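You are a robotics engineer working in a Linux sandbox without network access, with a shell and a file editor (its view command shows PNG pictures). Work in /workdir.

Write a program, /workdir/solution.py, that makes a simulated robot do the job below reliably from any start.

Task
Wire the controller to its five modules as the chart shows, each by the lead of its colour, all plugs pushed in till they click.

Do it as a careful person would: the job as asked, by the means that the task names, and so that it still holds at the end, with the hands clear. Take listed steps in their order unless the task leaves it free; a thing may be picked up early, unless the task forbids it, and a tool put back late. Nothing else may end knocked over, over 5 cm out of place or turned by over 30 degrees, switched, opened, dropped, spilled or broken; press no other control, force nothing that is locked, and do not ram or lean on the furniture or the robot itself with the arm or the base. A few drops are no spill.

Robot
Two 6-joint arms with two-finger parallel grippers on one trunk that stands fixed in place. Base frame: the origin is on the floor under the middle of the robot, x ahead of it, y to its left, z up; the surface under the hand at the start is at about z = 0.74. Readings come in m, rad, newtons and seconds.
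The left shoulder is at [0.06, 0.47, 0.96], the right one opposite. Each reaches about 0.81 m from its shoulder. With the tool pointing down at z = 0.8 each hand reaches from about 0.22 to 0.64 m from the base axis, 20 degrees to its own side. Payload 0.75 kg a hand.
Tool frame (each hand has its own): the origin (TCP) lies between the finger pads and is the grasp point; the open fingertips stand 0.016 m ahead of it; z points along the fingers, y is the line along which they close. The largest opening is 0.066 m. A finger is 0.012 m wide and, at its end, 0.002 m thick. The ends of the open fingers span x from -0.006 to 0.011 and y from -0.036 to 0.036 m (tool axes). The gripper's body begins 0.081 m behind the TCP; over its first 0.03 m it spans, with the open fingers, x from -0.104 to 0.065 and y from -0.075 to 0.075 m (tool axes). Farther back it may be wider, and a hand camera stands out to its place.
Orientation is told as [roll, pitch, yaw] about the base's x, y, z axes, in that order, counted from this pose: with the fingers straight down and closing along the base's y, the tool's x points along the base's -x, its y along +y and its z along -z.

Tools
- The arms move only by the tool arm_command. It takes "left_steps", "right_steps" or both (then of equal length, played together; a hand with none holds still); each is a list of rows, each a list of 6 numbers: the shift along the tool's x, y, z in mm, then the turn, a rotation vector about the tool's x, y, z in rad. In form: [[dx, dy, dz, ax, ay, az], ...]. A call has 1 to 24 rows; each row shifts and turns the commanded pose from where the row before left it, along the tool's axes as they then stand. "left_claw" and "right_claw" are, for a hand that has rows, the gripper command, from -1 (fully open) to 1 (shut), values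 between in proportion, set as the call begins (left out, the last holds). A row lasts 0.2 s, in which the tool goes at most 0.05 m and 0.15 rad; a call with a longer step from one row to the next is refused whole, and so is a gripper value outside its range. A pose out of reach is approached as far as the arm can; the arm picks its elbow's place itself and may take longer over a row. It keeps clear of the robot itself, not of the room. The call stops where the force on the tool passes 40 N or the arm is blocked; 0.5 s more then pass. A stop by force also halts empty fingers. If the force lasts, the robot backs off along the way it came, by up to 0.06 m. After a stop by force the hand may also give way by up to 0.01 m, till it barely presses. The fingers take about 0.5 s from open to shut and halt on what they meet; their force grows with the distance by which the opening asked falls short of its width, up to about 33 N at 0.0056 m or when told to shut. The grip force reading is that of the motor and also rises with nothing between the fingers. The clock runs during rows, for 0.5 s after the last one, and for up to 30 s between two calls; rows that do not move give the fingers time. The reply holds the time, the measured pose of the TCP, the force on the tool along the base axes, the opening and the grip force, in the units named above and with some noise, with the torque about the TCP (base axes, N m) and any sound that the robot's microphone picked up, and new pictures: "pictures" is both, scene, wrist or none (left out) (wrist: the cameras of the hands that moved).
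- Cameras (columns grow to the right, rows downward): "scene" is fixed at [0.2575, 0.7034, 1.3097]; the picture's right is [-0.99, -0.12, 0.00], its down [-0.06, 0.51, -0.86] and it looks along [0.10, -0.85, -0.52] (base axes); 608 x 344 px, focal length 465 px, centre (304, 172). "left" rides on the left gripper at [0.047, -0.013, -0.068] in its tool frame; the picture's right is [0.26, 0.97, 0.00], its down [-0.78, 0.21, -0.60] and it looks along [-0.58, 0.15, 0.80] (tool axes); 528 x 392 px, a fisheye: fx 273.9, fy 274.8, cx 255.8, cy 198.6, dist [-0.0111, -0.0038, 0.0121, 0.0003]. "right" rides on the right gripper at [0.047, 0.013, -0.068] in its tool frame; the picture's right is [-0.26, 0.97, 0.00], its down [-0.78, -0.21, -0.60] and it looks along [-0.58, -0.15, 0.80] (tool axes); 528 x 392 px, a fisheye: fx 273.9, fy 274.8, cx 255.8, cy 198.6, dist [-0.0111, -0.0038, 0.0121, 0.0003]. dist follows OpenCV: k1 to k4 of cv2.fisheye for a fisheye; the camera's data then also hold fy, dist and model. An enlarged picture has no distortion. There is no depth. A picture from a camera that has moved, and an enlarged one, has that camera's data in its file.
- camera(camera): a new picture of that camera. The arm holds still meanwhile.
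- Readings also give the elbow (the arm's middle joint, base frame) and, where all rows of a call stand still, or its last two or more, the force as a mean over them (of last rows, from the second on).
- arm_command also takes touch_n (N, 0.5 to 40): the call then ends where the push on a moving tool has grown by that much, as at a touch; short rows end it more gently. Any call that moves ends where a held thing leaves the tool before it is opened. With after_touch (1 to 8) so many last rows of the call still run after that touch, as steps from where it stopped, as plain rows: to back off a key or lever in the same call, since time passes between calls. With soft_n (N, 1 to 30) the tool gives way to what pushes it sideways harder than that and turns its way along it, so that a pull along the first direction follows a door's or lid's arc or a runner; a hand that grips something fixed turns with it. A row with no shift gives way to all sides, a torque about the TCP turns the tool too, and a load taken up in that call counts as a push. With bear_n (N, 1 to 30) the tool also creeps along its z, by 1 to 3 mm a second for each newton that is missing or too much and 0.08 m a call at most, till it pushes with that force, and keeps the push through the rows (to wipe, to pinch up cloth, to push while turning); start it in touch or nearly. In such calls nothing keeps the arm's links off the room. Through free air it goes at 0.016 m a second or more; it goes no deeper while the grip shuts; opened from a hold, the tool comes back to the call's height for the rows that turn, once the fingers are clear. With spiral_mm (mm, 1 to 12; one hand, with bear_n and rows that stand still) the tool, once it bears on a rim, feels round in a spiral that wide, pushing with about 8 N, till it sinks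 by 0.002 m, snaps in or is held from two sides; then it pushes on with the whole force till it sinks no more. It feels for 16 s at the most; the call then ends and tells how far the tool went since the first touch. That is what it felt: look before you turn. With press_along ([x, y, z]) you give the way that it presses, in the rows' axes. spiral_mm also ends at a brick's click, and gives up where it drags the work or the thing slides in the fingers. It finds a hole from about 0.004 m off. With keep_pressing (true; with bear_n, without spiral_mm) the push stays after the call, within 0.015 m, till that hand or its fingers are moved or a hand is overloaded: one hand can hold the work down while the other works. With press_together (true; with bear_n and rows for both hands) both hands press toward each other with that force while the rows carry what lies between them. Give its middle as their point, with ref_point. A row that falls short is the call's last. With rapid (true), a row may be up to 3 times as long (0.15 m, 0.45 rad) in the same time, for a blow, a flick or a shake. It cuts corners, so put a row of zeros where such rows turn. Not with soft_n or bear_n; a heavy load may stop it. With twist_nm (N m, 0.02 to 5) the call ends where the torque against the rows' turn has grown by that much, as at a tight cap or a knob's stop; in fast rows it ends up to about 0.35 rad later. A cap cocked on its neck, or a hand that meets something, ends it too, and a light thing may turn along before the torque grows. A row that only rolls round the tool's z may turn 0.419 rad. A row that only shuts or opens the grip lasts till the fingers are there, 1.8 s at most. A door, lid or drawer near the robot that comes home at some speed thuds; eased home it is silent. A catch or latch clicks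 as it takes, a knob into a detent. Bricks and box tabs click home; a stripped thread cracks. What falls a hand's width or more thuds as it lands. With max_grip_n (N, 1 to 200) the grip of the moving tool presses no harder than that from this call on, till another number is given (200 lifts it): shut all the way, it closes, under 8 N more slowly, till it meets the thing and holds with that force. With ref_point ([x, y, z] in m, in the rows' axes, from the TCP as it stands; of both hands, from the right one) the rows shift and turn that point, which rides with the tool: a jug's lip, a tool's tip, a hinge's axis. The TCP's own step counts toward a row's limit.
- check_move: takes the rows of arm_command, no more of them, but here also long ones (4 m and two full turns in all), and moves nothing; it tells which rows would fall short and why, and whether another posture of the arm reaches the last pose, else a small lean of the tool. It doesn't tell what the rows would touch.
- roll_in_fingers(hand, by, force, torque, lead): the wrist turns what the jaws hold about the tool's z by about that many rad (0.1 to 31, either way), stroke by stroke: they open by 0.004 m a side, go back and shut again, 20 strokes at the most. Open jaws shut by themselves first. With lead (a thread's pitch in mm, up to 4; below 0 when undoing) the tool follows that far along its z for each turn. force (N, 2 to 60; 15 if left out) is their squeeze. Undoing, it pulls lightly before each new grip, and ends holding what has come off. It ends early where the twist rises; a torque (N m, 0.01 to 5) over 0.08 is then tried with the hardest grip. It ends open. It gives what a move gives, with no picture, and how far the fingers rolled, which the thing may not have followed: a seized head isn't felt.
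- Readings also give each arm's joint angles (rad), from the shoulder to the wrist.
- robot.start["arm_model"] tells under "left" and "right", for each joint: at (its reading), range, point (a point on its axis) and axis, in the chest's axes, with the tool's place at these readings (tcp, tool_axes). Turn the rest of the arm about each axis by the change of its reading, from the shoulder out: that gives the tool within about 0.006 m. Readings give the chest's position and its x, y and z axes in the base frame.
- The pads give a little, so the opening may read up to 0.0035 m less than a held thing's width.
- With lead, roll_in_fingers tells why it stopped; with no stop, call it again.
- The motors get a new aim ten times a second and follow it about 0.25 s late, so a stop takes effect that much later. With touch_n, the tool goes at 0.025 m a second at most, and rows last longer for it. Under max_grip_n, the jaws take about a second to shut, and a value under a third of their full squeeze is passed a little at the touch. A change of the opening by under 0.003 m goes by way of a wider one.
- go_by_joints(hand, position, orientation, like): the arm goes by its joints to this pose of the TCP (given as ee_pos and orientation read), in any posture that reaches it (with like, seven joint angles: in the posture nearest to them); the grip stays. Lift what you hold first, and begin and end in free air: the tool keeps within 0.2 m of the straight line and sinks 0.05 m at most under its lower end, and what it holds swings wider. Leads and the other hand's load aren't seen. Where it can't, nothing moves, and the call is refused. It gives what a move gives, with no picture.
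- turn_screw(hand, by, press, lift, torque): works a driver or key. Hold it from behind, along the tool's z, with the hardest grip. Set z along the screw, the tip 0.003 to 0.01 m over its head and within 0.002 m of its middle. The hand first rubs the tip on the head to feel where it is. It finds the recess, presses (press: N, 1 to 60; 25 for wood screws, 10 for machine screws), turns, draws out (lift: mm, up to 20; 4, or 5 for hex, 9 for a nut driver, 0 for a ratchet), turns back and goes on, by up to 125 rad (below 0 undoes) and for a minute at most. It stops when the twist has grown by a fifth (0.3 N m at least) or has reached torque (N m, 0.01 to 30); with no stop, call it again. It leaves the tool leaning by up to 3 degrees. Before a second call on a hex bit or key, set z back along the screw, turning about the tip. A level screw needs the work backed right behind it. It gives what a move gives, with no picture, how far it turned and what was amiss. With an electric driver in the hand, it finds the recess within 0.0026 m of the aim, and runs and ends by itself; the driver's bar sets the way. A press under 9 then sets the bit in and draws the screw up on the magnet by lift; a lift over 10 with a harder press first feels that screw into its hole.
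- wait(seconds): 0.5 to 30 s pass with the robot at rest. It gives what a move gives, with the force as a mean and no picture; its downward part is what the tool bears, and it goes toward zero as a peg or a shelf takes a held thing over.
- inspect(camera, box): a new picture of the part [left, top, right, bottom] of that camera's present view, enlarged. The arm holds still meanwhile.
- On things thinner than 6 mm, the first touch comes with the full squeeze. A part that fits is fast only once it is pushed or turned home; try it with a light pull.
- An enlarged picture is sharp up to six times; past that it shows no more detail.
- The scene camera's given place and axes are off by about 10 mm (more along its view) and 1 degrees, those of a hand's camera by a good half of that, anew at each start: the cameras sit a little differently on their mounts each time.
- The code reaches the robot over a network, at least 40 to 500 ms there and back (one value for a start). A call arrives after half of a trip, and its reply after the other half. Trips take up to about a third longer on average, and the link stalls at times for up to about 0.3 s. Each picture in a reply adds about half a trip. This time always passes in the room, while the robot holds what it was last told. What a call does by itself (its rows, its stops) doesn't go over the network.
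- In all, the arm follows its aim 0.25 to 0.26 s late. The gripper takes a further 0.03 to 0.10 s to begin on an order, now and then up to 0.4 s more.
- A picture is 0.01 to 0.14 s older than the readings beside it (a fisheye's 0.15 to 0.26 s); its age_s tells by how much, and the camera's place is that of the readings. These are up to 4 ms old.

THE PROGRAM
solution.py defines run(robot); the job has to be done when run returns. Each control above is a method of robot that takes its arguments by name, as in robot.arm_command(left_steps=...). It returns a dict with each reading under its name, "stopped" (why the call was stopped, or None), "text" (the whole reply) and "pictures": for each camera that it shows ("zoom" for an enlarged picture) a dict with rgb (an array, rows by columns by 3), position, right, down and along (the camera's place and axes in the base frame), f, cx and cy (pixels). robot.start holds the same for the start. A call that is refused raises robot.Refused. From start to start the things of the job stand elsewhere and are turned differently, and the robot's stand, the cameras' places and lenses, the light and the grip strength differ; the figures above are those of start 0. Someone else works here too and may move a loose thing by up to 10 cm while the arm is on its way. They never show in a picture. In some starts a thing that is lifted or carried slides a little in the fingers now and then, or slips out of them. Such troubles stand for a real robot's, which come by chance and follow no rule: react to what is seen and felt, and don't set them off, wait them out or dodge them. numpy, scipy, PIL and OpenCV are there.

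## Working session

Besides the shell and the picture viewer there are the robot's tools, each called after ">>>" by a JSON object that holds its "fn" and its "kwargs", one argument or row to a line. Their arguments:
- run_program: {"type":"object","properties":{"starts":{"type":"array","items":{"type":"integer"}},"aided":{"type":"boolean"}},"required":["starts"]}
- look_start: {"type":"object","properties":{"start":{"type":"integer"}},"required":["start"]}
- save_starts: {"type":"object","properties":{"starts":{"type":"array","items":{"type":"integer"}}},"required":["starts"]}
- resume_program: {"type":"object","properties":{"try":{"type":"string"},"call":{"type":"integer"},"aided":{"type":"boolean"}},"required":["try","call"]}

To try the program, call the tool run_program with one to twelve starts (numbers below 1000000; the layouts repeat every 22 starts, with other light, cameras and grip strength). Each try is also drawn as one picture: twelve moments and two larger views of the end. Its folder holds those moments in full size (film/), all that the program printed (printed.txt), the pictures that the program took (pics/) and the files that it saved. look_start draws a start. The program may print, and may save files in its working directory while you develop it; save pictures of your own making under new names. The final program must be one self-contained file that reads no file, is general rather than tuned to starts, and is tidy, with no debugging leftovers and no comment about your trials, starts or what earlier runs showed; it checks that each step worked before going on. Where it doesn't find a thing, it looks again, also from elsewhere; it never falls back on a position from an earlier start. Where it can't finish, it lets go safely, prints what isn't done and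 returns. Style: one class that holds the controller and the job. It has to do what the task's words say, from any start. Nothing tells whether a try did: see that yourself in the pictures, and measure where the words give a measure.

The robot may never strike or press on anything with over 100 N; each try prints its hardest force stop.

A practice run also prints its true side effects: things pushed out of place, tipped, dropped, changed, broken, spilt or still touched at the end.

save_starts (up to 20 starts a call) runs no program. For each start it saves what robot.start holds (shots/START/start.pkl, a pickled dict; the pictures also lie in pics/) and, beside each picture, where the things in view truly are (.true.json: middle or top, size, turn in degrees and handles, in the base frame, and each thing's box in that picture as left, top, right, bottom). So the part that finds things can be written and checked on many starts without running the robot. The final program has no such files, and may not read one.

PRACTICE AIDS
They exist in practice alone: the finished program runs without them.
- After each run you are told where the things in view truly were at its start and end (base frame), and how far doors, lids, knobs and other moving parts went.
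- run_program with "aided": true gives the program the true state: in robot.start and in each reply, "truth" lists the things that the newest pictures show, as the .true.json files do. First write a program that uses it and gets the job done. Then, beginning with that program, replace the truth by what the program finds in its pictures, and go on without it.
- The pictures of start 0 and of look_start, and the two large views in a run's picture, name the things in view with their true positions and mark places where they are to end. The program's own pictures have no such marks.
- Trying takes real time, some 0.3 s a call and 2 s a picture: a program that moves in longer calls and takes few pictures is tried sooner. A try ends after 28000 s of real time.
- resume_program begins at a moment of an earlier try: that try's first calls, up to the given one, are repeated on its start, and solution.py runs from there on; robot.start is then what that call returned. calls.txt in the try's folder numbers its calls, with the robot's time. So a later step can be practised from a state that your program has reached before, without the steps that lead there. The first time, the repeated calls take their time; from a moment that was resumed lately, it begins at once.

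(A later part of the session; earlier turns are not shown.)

View /tmp/m.png

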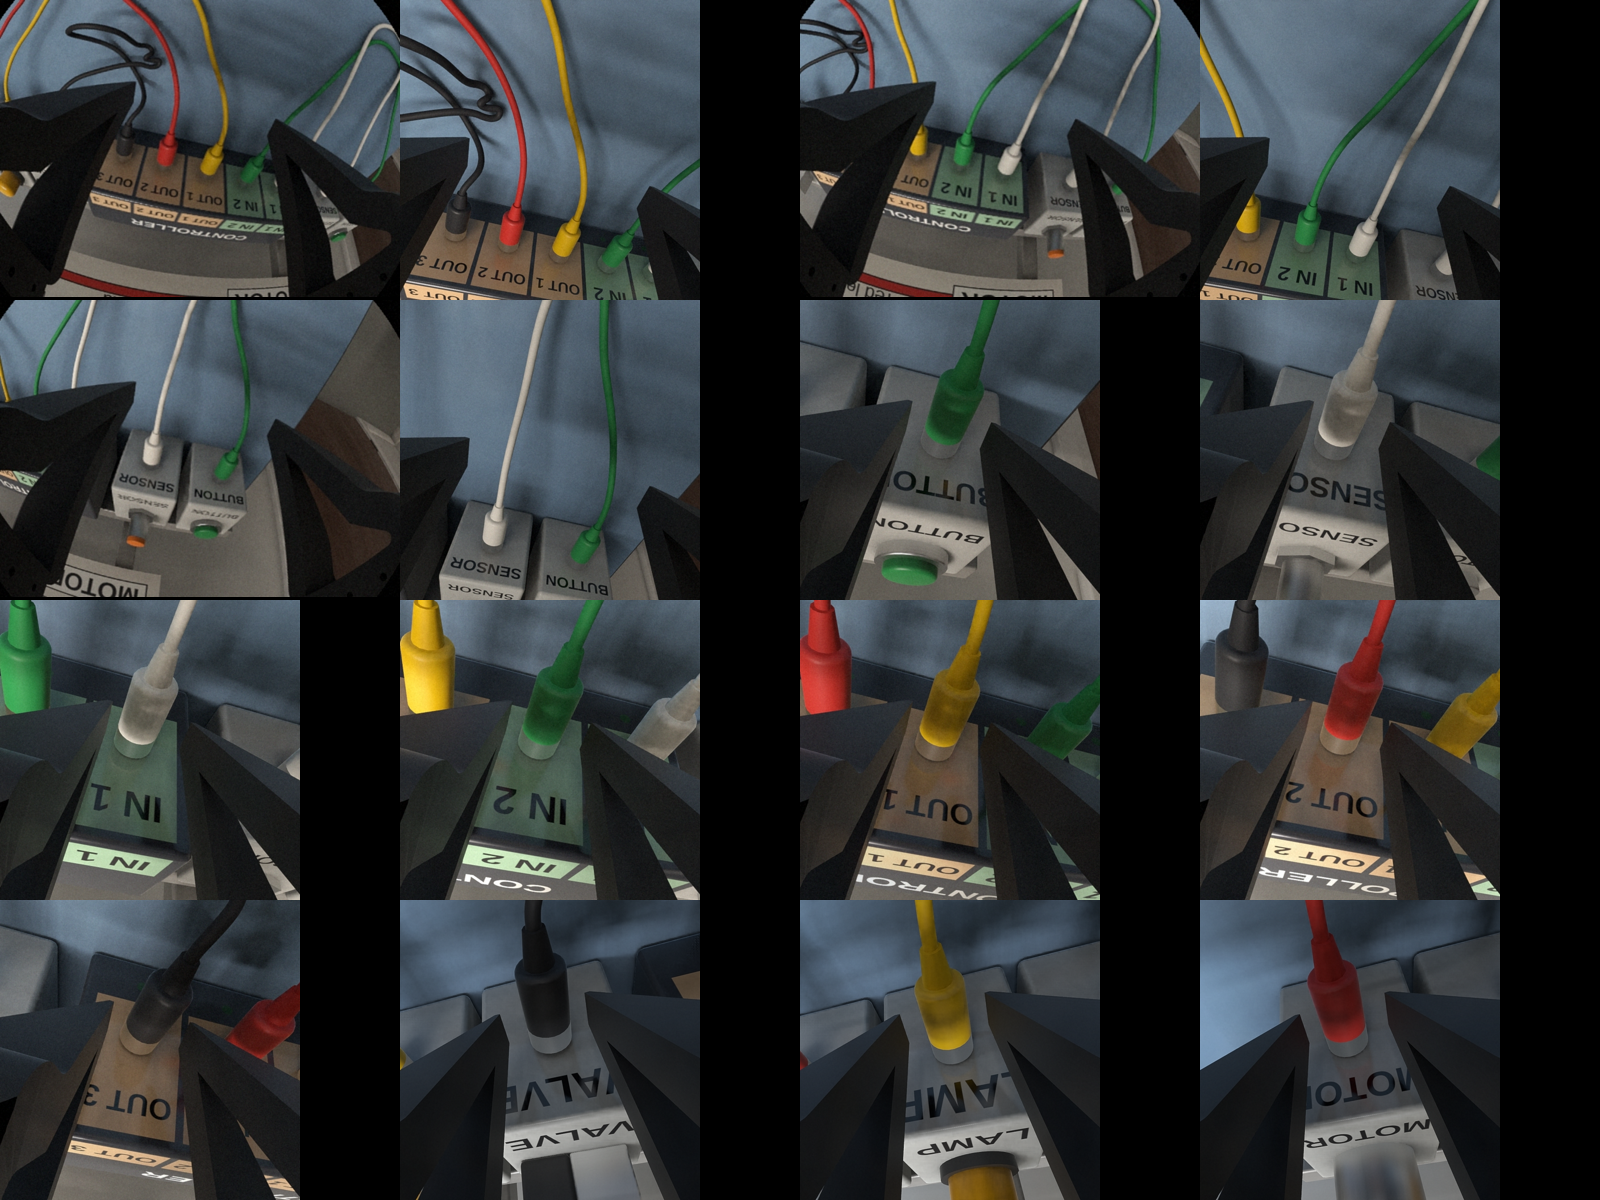

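```bash
cd /workdir && sed -n 900,1371p solution.py
```

```text
        for y in np.add(STATIONS[::-1] if self.arms[0].resting else STATIONS, aside):
            arm = self.nearer_arm(y)
            self.travel(arm, pose(tilted(-3), [x, y, 0.2]), opening=FULL_OPENING)
            view = self.sight(arm)
            classify(view)
            arm.balance = view.bench / view.bench.mean()
            found += [plug for colour in CHART if self.open_sockets(colour)
                      for plug in find_plugs(view, colour, PITCHES if self.setbacks[colour] else PITCHES[:1])]
            maps = {name: read_map(view, name, CELLS + 2 * MM * Z, -1) for name in self.top_view}
            distance = np.where(maps["bench"] < 0, np.inf, norm(CELLS - view.camera[:3, 3], axis=-1))
            self.top_view = {name: np.where(distance < nearest, maps[name], self.top_view[name]) for name in maps}
            nearest = np.minimum(distance, nearest)
        self.loose = []
        for colour in CHART:
            plugs = distinct([plug for plug in found if plug.colour == colour])[:len(self.open_sockets(colour))]
            self.loose += [plug for plug in plugs if plug.score > 0.72] or plugs

    def check_sockets(self):
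        """Strikes off the plugs that have come out; gives those that sit in their socket without being home."""
        names, plugs = sorted(SOCKETS, key=SOCKETS.get), {}
        for pair in zip(names[::2], names[1::2]):
            y = np.mean([SOCKETS[name] for name in pair]) * MM
            arm = self.nearer_arm(y)
            self.travel(arm, pose(tilted(10), [-0.1, y - 0.01 * arm.side, 0.1]), opening=FULL_OPENING)
            camera = self.sight(arm).camera
            view = self.look(arm, HOVER_BOX)
            view.camera = camera
            for colour, name in itertools.product(CHART, pair):
                if name in CHART[colour]:
                    fit = max((fit_plug(view, at_socket(name, out * MM), colour, IN_SOCKET) for out in (-10, -6, -2)),
                              key=lambda fit: fit.hits)
                    out = apply(fit.frame, PIN_TIP - PIN_LENGTH * X) @ -X if fit.share > 0.5 else 3 * MM
                    plugs[name] = Record(colour=colour, frame=levelled(fit.frame), out=out, share=fit.share,
                                         there=find_hole(view, name) is None, loose=False)
        self.seated = {name for name in self.seated if plugs[name].there and plugs[name].out < 4 * MM}
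        while len(self.seated) > max(0, self.heard["snap"] - self.heard["pop"]):
            self.seated.remove(max(self.seated, key=lambda name: plugs[name].out))
        return [plug for name, plug in plugs.items() if plug.there and plug.share > 0.5 and name not in self.seated]

    def open_sockets(self, colour):
        return [name for name in CHART[colour] if name not in self.seated]

    def look_at_grip(self, arm):
        """Measures where the held plug sits in the fingers; gives the picture, with the plug masked out."""
        view, tool = self.look(arm, GRIP_BOX), self.tool(arm)
        guesses = ((0, 0, 0), (4, 0, 0), (-4, 0, 0), (0, -5, 0), (0, 0, 0.25))
        frames = [nudged(tool @ arm.held, np.array([x * MM, 0, z * MM, 0, pitch, 0])) for x, z, pitch in guesses]
        fits = [fit_plug(view, frame, arm.plug.colour, IN_HAND) for frame in frames]
        best = max(fits, key=lambda fit: fit.hits + 2 * (fit is fits[0]))
        if arm.opening < 0.009 or best.hits < 12 or best.share < 0.52:
            raise RuntimeError("the plug does not sit in the fingers as it should")
        arm.held = inv(tool) @ best.frame
        if cable_over(view, best.frame):
            raise RuntimeError("a cable has caught on the plug")
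        outline = project(view, plug_outline(inv(view.camera) @ best.frame)[0][:, 0])
        cv2.fillConvexPoly(view.hidden, cv2.convexHull(outline.astype(np.int32)), 1)
        return view

    # ---- handling a plug

    def hover(self, plug, tries, sockets=(), tilts=TILTS, along=BODY):
        """Brings the open fingers over a plug, following it if it lies otherwise than thought.

        Gives the way in which it will be gripped: the best one, or a later one after so many tries.
        """
        for _ in range(4):
            ways = self.ways(plug.frame, sockets, tilts, along)
            if not ways:
                raise RuntimeError("the plug is out of reach")
            way = ways[tries % len(ways)]
            self.travel(way.arm, above(plug.frame, HOVER) @ inv(way.grip), opening=GRIP_OPENING)
            if not plug.loose:
                return way
            view = self.look(way.arm, HOVER_BOX)
            classify(view)
            found = find_plugs(view, plug.colour, PITCHES)
            if not found:
                raise RuntimeError("the plug is not where it was seen")
            seen = max(found, key=lambda other: other.score - 10 * norm(gap(other.frame, plug.frame)[:2])).frame
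            off, plug.frame = gap(plug.frame, seen), seen
            if norm(off[:2]) < 0.015 and norm(off[3:]) < 0.35 and self.can_hold(way.arm, seen, way.grip, bend=0.4):
                return way
        raise RuntimeError("the plug does not show clearly")

    def approach(self, way, frame, height, tolerance):
        if not self.can_hold(way.arm, frame, way.grip, bend=0.3):
            raise RuntimeError("the plug is out of reach")
        self.move(way.arm, above(frame, height) @ inv(way.grip), tolerance)

    def back_out(self, arm, frame, distance):
        """Draws what is gripped backward along the plug's line, out from under whatever lies across its nose."""
        grip = inv(self.tool(arm)) @ frame
        for part in (1, 0.6, 0.3):
            back = shifted(frame, -part * distance * levelled(frame)[:3, 0])
            if back[0, 3] > -0.3 and -0.33 < back[1, 3] < 0.27 and self.can_hold(arm, back, grip, bend=0.4):
                self.glide(arm, shifted(back, MM * Z) @ inv(grip), 2 * SLOW)
                return

    def take_hold(self, way, plug):
        """Closes the hovering fingers on a plug's body."""
        self.approach(way, plug.frame, 13 * MM, 2 * MM)
        fit = fit_resting(self.look(way.arm, GRIP_BOX), plug.frame, plug.colour)
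        if fit.hits < 10:
            raise RuntimeError("the plug is not under the fingers")
        if fit.share > 0.5:
            plug.frame = fit.frame
        self.approach(way, plug.frame, 0, 1.5 * MM)
        self.set_fingers(way.arm, 0)
        way.arm.held = way.grip

    def check_hold(self, arm):
        if not 0.011 < arm.opening < 0.0155:
            raise RuntimeError("the fingers did not close on the plug alone")

    def pick(self, way, plug):
        """Grips the plug below the hovering fingers and lifts it."""
        arm = way.arm
        self.take_hold(way, plug)
        if arm.opening > 0.009:
            self.back_out(arm, plug.frame, 0.03)
        self.check_hold(arm)
        arm.plug = plug
        self.rise(arm)
        self.look_at_grip(arm)

    def pull_out(self, plug):
        """Draws a plug that cannot be picked up into the open, by the cone behind its body."""
        way = self.hover(plug, 0, tilts=(20, 35, 0, 50, -20), along=CONE)
        self.approach(way, plug.frame, 0, 2 * MM)
        self.set_fingers(way.arm, 0)
        self.back_out(way.arm, plug.frame, 0.05)
        self.let_go(way.arm)

    def unplug(self, plug):
        """Draws a plug out of its socket and lays it down, to be gripped afresh."""
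        along = 0 if self.ways(plug.frame, tilts=TILTS[:4], along=0) else BODY
        way = self.hover(plug, self.setbacks[plug.colour] % 4, along=along)
        self.pick(way, plug)
        self.put_back(way.arm)

    def draw_clear(self, arm, plug, landing, goal):
        """Lifts the held plug till its lead hangs free of all others, and lets the far plug down on the landing."""
        x, y, _ = np.mean([plug.frame[:3, 3], *self.partner(plug)], 0) - 0.1 * plug.frame[:3, 0]
        foot = np.array([np.clip(x, -0.18, -0.12), y + arm.side * max(across(arm, y) - 0.03, 0), 0])
        path = [foot + height * Z for height in np.linspace(0.18, HANGING_HEIGHT, 4)]
        over = under_hand(arm, landing)
        aside = arm.side * max(arm.side * (goal[1, 3] - over[1]), 0.12)
        path += [over + [-back, part * aside, height] for back, part, height in DESCENT]
        for place in path:
            tool = aloft(arm, place)
            if tool is None:
                raise RuntimeError("the lead cannot be lifted clear")
            self.move(arm, tool)

    def lay_down(self, arm, spot):
        """Comes down along the plug's own line, so that the cable trails behind it."""
        start = shifted(above(spot, 0.07), -0.035 * spot[:3, 0])
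        if not self.can_hold(arm, start, arm.held, 0.3):
            start = above(spot, 0.07)
        self.travel(arm, start @ inv(arm.held))
        self.move(arm, above(spot, 1.5 * MM) @ inv(arm.held), 3 * MM)
        self.let_go(arm)

    def let_go(self, arm):
        arm.plug = None
        self.set_fingers(arm, GRIP_OPENING)
        self.rise(arm)

    def insert(self, arm, name):
        """Lines the held plug up by sight and pushes it in till it clicks."""
        roll = self.roll_for(arm, name, arm.held)
        if roll is None:
            raise RuntimeError("the socket is out of reach with this grip")
        correction = self.find_socket(arm, name, roll)
        for aside, up in ((0.3, 0), (0.3, 0), (0.3, 1.2), (0.3, -1.2), (-1.2, 0), (1.8, 0)):
            goal = shifted(at_socket(name, STANDOFF, roll), np.array([0, aside * arm.side, up]) * MM)
            correction = self.line_up(arm, name, goal, correction)
            lined_up = correction @ goal @ inv(arm.held)
            if self.push(arm, lined_up):
                self.seated.add(name)
                self.leave_seated(arm, roll)
                return
            self.relax(arm)
            self.glide(arm, shifted(lined_up, -8 * MM * X), SLOW)
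        raise RuntimeError("the plug did not click")

    def find_socket(self, arm, name, roll):
        """Looks for the hole past the held plug; gives the correction from true places to the arm's own reckoning."""
        self.travel(arm, at_socket(name, 0.022, roll) @ inv(arm.held))
        camera = self.sight(arm).camera
        correction = self.tool(arm) @ arm.mount @ inv(camera)
        for aside, up in ((-3, 0), (-7, -4), (-11, -1), (4, -5), (-3, 6), (-14, 3)):
            offset = np.array([0, aside * arm.side, up]) * MM
            self.move(arm, correction @ shifted(at_socket(name, 0.017, roll), offset) @ inv(arm.held))
            better = self.measure_socket(arm, name, correction)
            if better is not None:
                return better
        raise RuntimeError("the socket is not in sight")

    def measure_socket(self, arm, name, correction):
        view = self.look_at_grip(arm)
        if not 0.17 < arm.held[2, 0] < 0.68:
            raise RuntimeError("the plug has swivelled in the fingers")
        reckoned, view.camera = view.camera, inv(correction) @ view.camera
        offset = find_hole(view, name)
        if offset is None:
            return None
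        fit = fit_faces(view, shifted(view.camera, -offset), (2 * MM, 0.006), (3, 2), name)
        return reckoned @ inv(fit.camera) if fit.hole_hits >= 5 else None

    def line_up(self, arm, name, goal, correction):
        """Brings the held plug to the goal, looking again after each move; gives the newest correction."""
        for _ in range(4):
            self.move(arm, correction @ goal @ inv(arm.held), 1 * MM)
            better = self.measure_socket(arm, name, correction)
            correction = correction if better is None else better
            plug = inv(correction) @ self.tool(arm) @ arm.held
            off = apply(plug, PIN_TIP) - apply(goal, PIN_TIP)
            if abs(off[0]) < 2.5 * MM and norm(off[1:]) < 1.2 * MM and norm(gap(plug, goal)[3:]) < 0.05:
                return correction
        if norm(off[1:]) > 3 * MM:
            raise RuntimeError("something holds the plug back")
        return correction

    def push(self, arm, lined_up):
        """Feeds the plug in along its line, pressing harder only while it goes deeper; tells whether it clicked."""
        snaps, tip, steer = self.heard["snap"], apply(arm.held, PIN_TIP), np.zeros(3)
        self.glide(arm, shifted(lined_up, (STANDOFF + 4 * MM) * X), SLOW / 2)
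        for force, depth in PUSHES:
            gone = apply(self.tool(arm), tip) - apply(lined_up, tip)
            if self.heard["snap"] > snaps or gone[0] < STANDOFF + depth * MM or norm(gone[1:]) > 5 * MM:
                break
            steer = np.clip(steer - 0.6 * gone * [0, 1, 1], -3 * MM, 3 * MM)
            self.bear(arm, shifted(lined_up, (gone[0] + 4 * MM) * X + steer), force)
        return self.heard["snap"] > snaps

    def leave_seated(self, arm, roll=0.0):
        """Presses a plug that has clicked to the bottom of its socket, and takes the hand away."""
        arm.plug = None
        self.bear(arm, shifted(self.tool(arm), 3 * MM * X), HOME_FORCE)
        self.relax(arm)
        self.set_fingers(arm, GRIP_OPENING)
        self.glide(arm, shifted(self.tool(arm), turn(roll * X) @ [-4 * MM, 0, 0.03]), 2 * SLOW)

    def press_home(self, name):
        """Presses a seated plug once more, since a tug at its lead may have eased it back without a sound."""
        colour = next(colour for colour in CHART if name in CHART[colour])
        plug = Record(colour=colour, frame=at_socket(name, MM - PIN_LENGTH), loose=False)
        way = self.hover(plug, PRESS_TRIES - 1 - self.to_press.count(name))
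        self.take_hold(way, plug)
        self.check_hold(way.arm)
        self.bear(way.arm, shifted(self.tool(way.arm), 3 * MM * X), 0.6 * HOME_FORCE)
        self.leave_seated(way.arm)
        self.to_press = [other for other in self.to_press if other != name]

    # ---- planning

    def can_hold(self, arm, frame, grip, bend=0.65):
        """Whether the hand can come down to this plug and lift it."""
        tool = frame @ inv(grip)
        others = [name for name in self.seated if norm(socket_place(name) - frame[:3, 3]) > 0.028]
        if not all(hand_is_clear(above(frame, height) @ inv(grip), others) for height in (0, 0.015, 0.03)):
            return False
        postures = (posture(arm, shifted(tool, height * Z), bend) for height in (0, CARRY_HEIGHT - tool[2, 3]))
        return all(q is not None and hand_corners(forward(arm, q)[0])[:, 0].min() > STAND for q in postures)

    def roll_for(self, arm, name, grip):
        """The least lean with which the arm reaches a socket on its own side, if possible with the elbow well bent."""
        if across(arm, SOCKETS[name] * MM) > 0.022:
            return None
        choices = itertools.product((1.0, 0.85, 0.65), np.radians([0, -12, -24]) * arm.side)
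        return next((roll for bend, roll in choices
                     if self.can_hold(arm, at_socket(name, -PIN_LENGTH, roll), grip, bend)), None)

    def ways(self, frame, sockets=(), tilts=TILTS, along=BODY):
        """Ways to grip a plug, best first; if some lead straight into one of these sockets, only those."""
        arms = sorted(self.arms, key=lambda arm: arm is not self.nearer_arm(frame[1, 3]))
        ways = [Record(arm=arm, grip=grip_frame(tilt, along), socket=None) for tilt in tilts for arm in arms]
        ways = [way for way in ways if self.can_hold(way.arm, frame, way.grip)]
        for way in ways:
            if sockets and 0.2 < way.grip[2, 0] < 0.5:
                name = sockets[-1 if way.arm.side > 0 else 0]
                way.socket = None if self.roll_for(way.arm, name, way.grip) is None else name
        return [way for way in ways if way.socket] or ways

    def partner(self, plug):
        """Where the other end of a plug's lead is, as a list of one place or none."""
        return ([socket_place(name) for name in CHART[plug.colour] if name in self.seated]
                + [other.frame[:3, 3] for other in self.loose if other.colour == plug.colour and other is not plug])[:1]

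    def spots(self, colour, name, partner, cost):
        """Places to lay a plug, best first: cheap, roomy, near its partner and on the way to its socket."""
        points = SPOTS[:, None] + PLUG_LINE[:, :1] * SPOT_AXES[:, None]
        bare = (self.top_view["bench"] > 0.4) | (cv2.dilate(self.top_view[colour], np.ones((3, 3))) > 0.3)
        room = cv2.distanceTransform(bare.astype(np.uint8), cv2.DIST_L2, 3) * CELL
        cost += 0.1 * ramp(sample(room, (points[:, 1:-1, 1::-1] - CELLS[0, 0, 1::-1]) / CELL).min(1), 0.03, 0.002)
        cost += 2 * np.maximum(self.arms[0].errors[9] + STAND + 0.11 - SPOTS[:, 0], 0)
        for other in self.loose:
            if other.colour != colour:
                distance = norm(points[:, :, None, :2] - apply(other.frame, PLUG_LINE)[:, :2], axis=-1).min((1, 2))
                cost += 0.3 * ramp(distance, 0.05, 0.016)
        for place in partner:
            distance = norm(SPOTS - place, axis=1)
            cost += 2 * np.maximum(distance - 0.3, 0) + 5 * np.maximum(0.07 - distance, 0)
        if name:
            taker = self.nearer_arm(SOCKETS[name] * MM)
            cost += 0.45 * abs(SPOTS[:, 1] - SOCKETS[name] * MM)
            cost += 10 * np.maximum(overreach(taker, SPOTS, SPOT_AXES, grip_frame(20)) + 0.02, 0)
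        return (lying(*SPOTS[best, :2], SPOT_YAWS[best]) for best in np.argsort(cost)[:1500])

    def free_spot(self, colour, origin, arm, grip, name, partner):
        """Where to lay a plug that comes from the origin, so that its cable trails behind it."""
        trail = SPOTS - apply(origin, -0.17 * X)
        cost = (0.4 * norm(SPOTS - origin[:3, 3], axis=1) + 0.4 * np.maximum(0.17 - norm(trail, axis=1), 0)
                + 0.12 * (1 - (unit(trail) * SPOT_AXES).sum(1)) + 0.01 * abs(SPOT_YAWS)
                + 10 * np.maximum(overreach(arm, SPOTS, SPOT_AXES, grip), 0))
        for spot in self.spots(colour, name, partner, cost):
            if self.can_hold(arm, spot, grip) and (not name or any(
                    way.socket for way in self.ways(spot, [name], TILTS[:2]))):
                return spot
        raise RuntimeError("there is no room for the plug")

    def landing(self, colour, arm, partner):
        """Where to let down the far plug of a hanging lead: toward the other arm, on the way to its socket."""
        x, y, _ = SPOTS.T
        cost = (0.6 * abs(x + 0.13) + 10 * np.maximum(x + 0.125, 0) + 1.5 * np.maximum(-0.18 - x, 0)
                + 2 * np.maximum(abs(y + 0.03) - 0.24, 0) + 10 * np.maximum(across(arm, y) - 0.035, 0)
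                + 10 * abs(SPOT_YAWS))
        for earlier in self.landings[colour]:
            cost += 0.1 * ramp(norm(SPOTS - earlier[:3, 3], axis=1), 0.05, 0)
        for place in partner:
            cost += 2 * np.maximum(0.07 - arm.side * (place[1] - y), 0)
        for spot in self.spots(colour, CHART[colour][arm.side < 0], partner, cost):
            if aloft(arm, under_hand(arm, spot) + HANGING_HEIGHT * Z) is not None:
                return spot
        raise RuntimeError("there is no room for the lead")

    def next_colour(self):
        """The lead to work on: one that is begun, else the first of the order in which the fewest plugs get covered."""
        left = [colour for colour in CHART if self.open_sockets(colour)]
        covers = [(colour, plug.colour, cover(colour, plug.frame)) for colour in left for plug in self.loose]

        def trouble(order):
            ranks = [(len(self.open_sockets(colour)), self.setbacks[colour] // 2, colour != self.colour)
                     for colour in order]
            return ranks, sum(harm for over, under, harm in covers if order.index(over) < order.index(under))

        return min(itertools.permutations(left), key=trouble)[0]

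    def next_plug(self, colour):
        """The plug of this lead that is clearest and easiest to take, and has been tried least."""
        def ease(plug):
            ways = self.ways(plug.frame, self.open_sockets(colour))
            tries = sum(norm(place - plug.frame[:3, 3]) < 0.03 for place in self.tried[colour])
            handiness = max((bool(way.socket) - abs(way.grip[2, 0] - 0.34) for way in ways), default=-2)
            covered = sum(cover(other, plug.frame) for other in CHART if not self.open_sockets(other))
            return 3 * plug.score + handiness - 1.5 * tries - 0.6 * covered

        plugs = [plug for plug in self.loose if plug.colour == colour]
        if not plugs:
            self.in_doubt |= self.setbacks[colour] % 4 == 1
            raise RuntimeError(f"no {colour} plug was found")
        return max(plugs, key=ease)

    def handle(self, plug):
        """Puts a plug into a socket of its lead or, failing that, where the next attempt is easier."""
        colour, sockets = plug.colour, self.open_sockets(plug.colour)
        self.tried[colour].append(plug.frame[:3, 3])
        if not self.ways(plug.frame) or self.setbacks[colour] % 4 == 2:
            self.pull_out(plug)
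            self.setbacks[colour] += 1
            return
        way = self.hover(plug, self.setbacks[colour] // len(sockets), sockets)
        arm, goal = way.arm, at_socket(way.socket, 0) if way.socket else None
        if len(sockets) == 1:
            if not way.socket:
                goal = self.free_spot(colour, levelled(plug.frame), arm, way.grip, sockets[0], self.partner(plug))
            self.pick(way, plug)
        else:
            landing = self.landing(colour, arm, [goal[:3, 3]] if way.socket else [])
            if not way.socket:
                beside = lying(-0.13, landing[1, 3] + 0.09 * arm.side, 0)
                goal = self.free_spot(colour, beside, arm, way.grip, None, [landing[:3, 3]])
            self.pick(way, plug)
            self.landings[colour].append(landing)
            self.draw_clear(arm, plug, landing, goal)
        if way.socket:
            self.insert(arm, way.socket)
            self.setbacks[colour] = 0
        else:
            self.lay_down(arm, goal)

    def advance(self):
        """One step of the job."""
        if self.in_doubt:
            strays = self.check_sockets()
            self.in_doubt = bool(strays)
            if strays:
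                self.colour = strays[0].colour
                self.unplug(strays[0])
        elif len(self.seated) < len(SOCKETS):
            self.to_press = list(SOCKETS) * PRESS_TRIES
            self.wire()
        else:
            self.press_home(self.to_press.pop(0))

    def wire(self):
        """Surveys the bench and handles one plug."""
        self.survey()
        colour = self.colour = self.next_colour()
        if len(self.open_sockets(colour)) == 1 and self.setbacks[colour] > 3:
            # The loose end cannot be had: the lead is unplugged and lifted out afresh.
            self.seated -= set(CHART[colour])
            self.setbacks[colour], self.in_doubt = 0, True
        else:
            self.handle(self.next_plug(colour))
            self.in_doubt |= len(self.seated) == len(SOCKETS)

    def put_back(self, arm):
        """Lays the held plug down in a free place."""
        if apply(self.tool(arm) @ arm.held, PIN_TIP)[0] > -8 * MM and self.tool(arm)[2, 3] > 0.025:
            self.move(arm, shifted(self.tool(arm), -0.025 * X))
        level = levelled(self.tool(arm) @ arm.held)
        arm.held = grip_frame(np.clip(np.degrees(np.arcsin(arm.held[2, 0])), 0, 36))
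        origin = shifted(level, min(-0.13 - level[0, 3], 0) * X)
        self.lay_down(arm, self.free_spot(arm.plug.colour, origin, arm, arm.held, None, self.partner(arm.plug)))

    def clear_hands(self):
        """Lays down what a hand still holds, and parks the hands; each step is tried whatever became of the last."""
        for arm in self.arms:
            steps = [self.put_back] if arm.plug and arm.opening > 0.009 else []
            for step in steps + ([] if arm.resting else [self.let_go, self.rest]):
                with contextlib.suppress(*self.troubles):
                    step(arm)

    def attempt(self, step):
        """Runs one step; if it fails, says why and clears the hands."""
        try:
            step()
        except self.troubles as reason:
            print(f"Setback: {reason}")
            self.setbacks[self.colour] += 1
            self.in_doubt |= len(self.seated) == len(SOCKETS)
            self.clear_hands()

    def ready(self):
        return all(arm.sightings for arm in self.arms)

    def prepare(self):
        for arm in self.arms:
            self.rest(arm)
        for arm in self.arms:
            if not arm.sightings:
                self.calibrate(arm)

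    def done(self):
        return len(self.seated) == len(SOCKETS) and not self.in_doubt and not self.to_press

    def work(self):
        for _ in range(3):
            if not self.ready():
                self.attempt(self.prepare)
        for _ in range(MOST_STEPS):
            if self.ready() and not self.done():
                self.attempt(self.advance)
        self.clear_hands()
        missing = ", ".join(f"{name} ({colour})" for colour in CHART for name in self.open_sockets(colour))
        print("All ten plugs have clicked in." if self.done() else f"Not done: {missing or 'the last check'}.")


def run(robot):
    Wiring(robot).work()
```

```bash
cd /workdir && for d in runs/032_*; do echo "$d calls=$(wc -l < $d/calls.txt) end=$(tail -1 $d/calls.txt)"; cat $d/printed.txt; grep -ciE "pop|thud" $d/calls.txt; done; head -5 runs/032_start834276/calls.txt
```

```text
runs/032_start320954 calls=570 end=570 1141.3 s go_by_joints
All ten plugs have clicked in.
0
runs/032_start324065 calls=558 end=558 876.9 s go_by_joints
All ten plugs have clicked in.
0
runs/032_start574131 calls=639 end=639 1081.1 s go_by_joints
All ten plugs have clicked in.
0
runs/032_start69357 calls=650 end=650 1086.6 s go_by_joints
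All ten plugs have clicked in.
0
runs/032_start73684 calls=759 end=759 1347.0 s go_by_joints
Setback: a cable has caught on the plug
Setback: the plug is out of reach
All ten plugs have clicked in.
0
runs/032_start804798 calls=612 end=612 1141.1 s go_by_joints
All ten plugs have clicked in.
0
runs/032_start834276 calls=804 end=804 1272.3 s go_by_joints
Setback: the fingers did not close on the plug alone
Setback: a cable has caught on the plug
Setback: the plug is out of reach
All ten plugs have clicked in.
0
runs/032_start842769 calls=690 end=690 1239.6 s go_by_joints
Setback: the plug does not sit in the fingers as it should
Setback: a cable has caught on the plug
All ten plugs have clicked in.
0
runs/032_start846449 calls=585 end=585 925.4 s go_by_joints
All ten plugs have clicked in.
0
runs/032_start906838 calls=676 end=676 1270.7 s go_by_joints
Setback: the plug is out of reach
All ten plugs have clicked in.
0
runs/032_start911433 calls=671 end=671 1088.3 s go_by_joints
All ten plugs have clicked in.
0
runs/032_start91395 calls=671 end=671 1122.4 s go_by_joints
Setback: the plug is not where it was seen
Setback: the plug does not sit in the fingers as it should
All ten plugs have clicked in.
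0
1 1.6 s go_by_joints
2 3.5 s go_by_joints
3 5.9 s arm_command
4 6.0 s inspect
5 7.8 s arm_command
```

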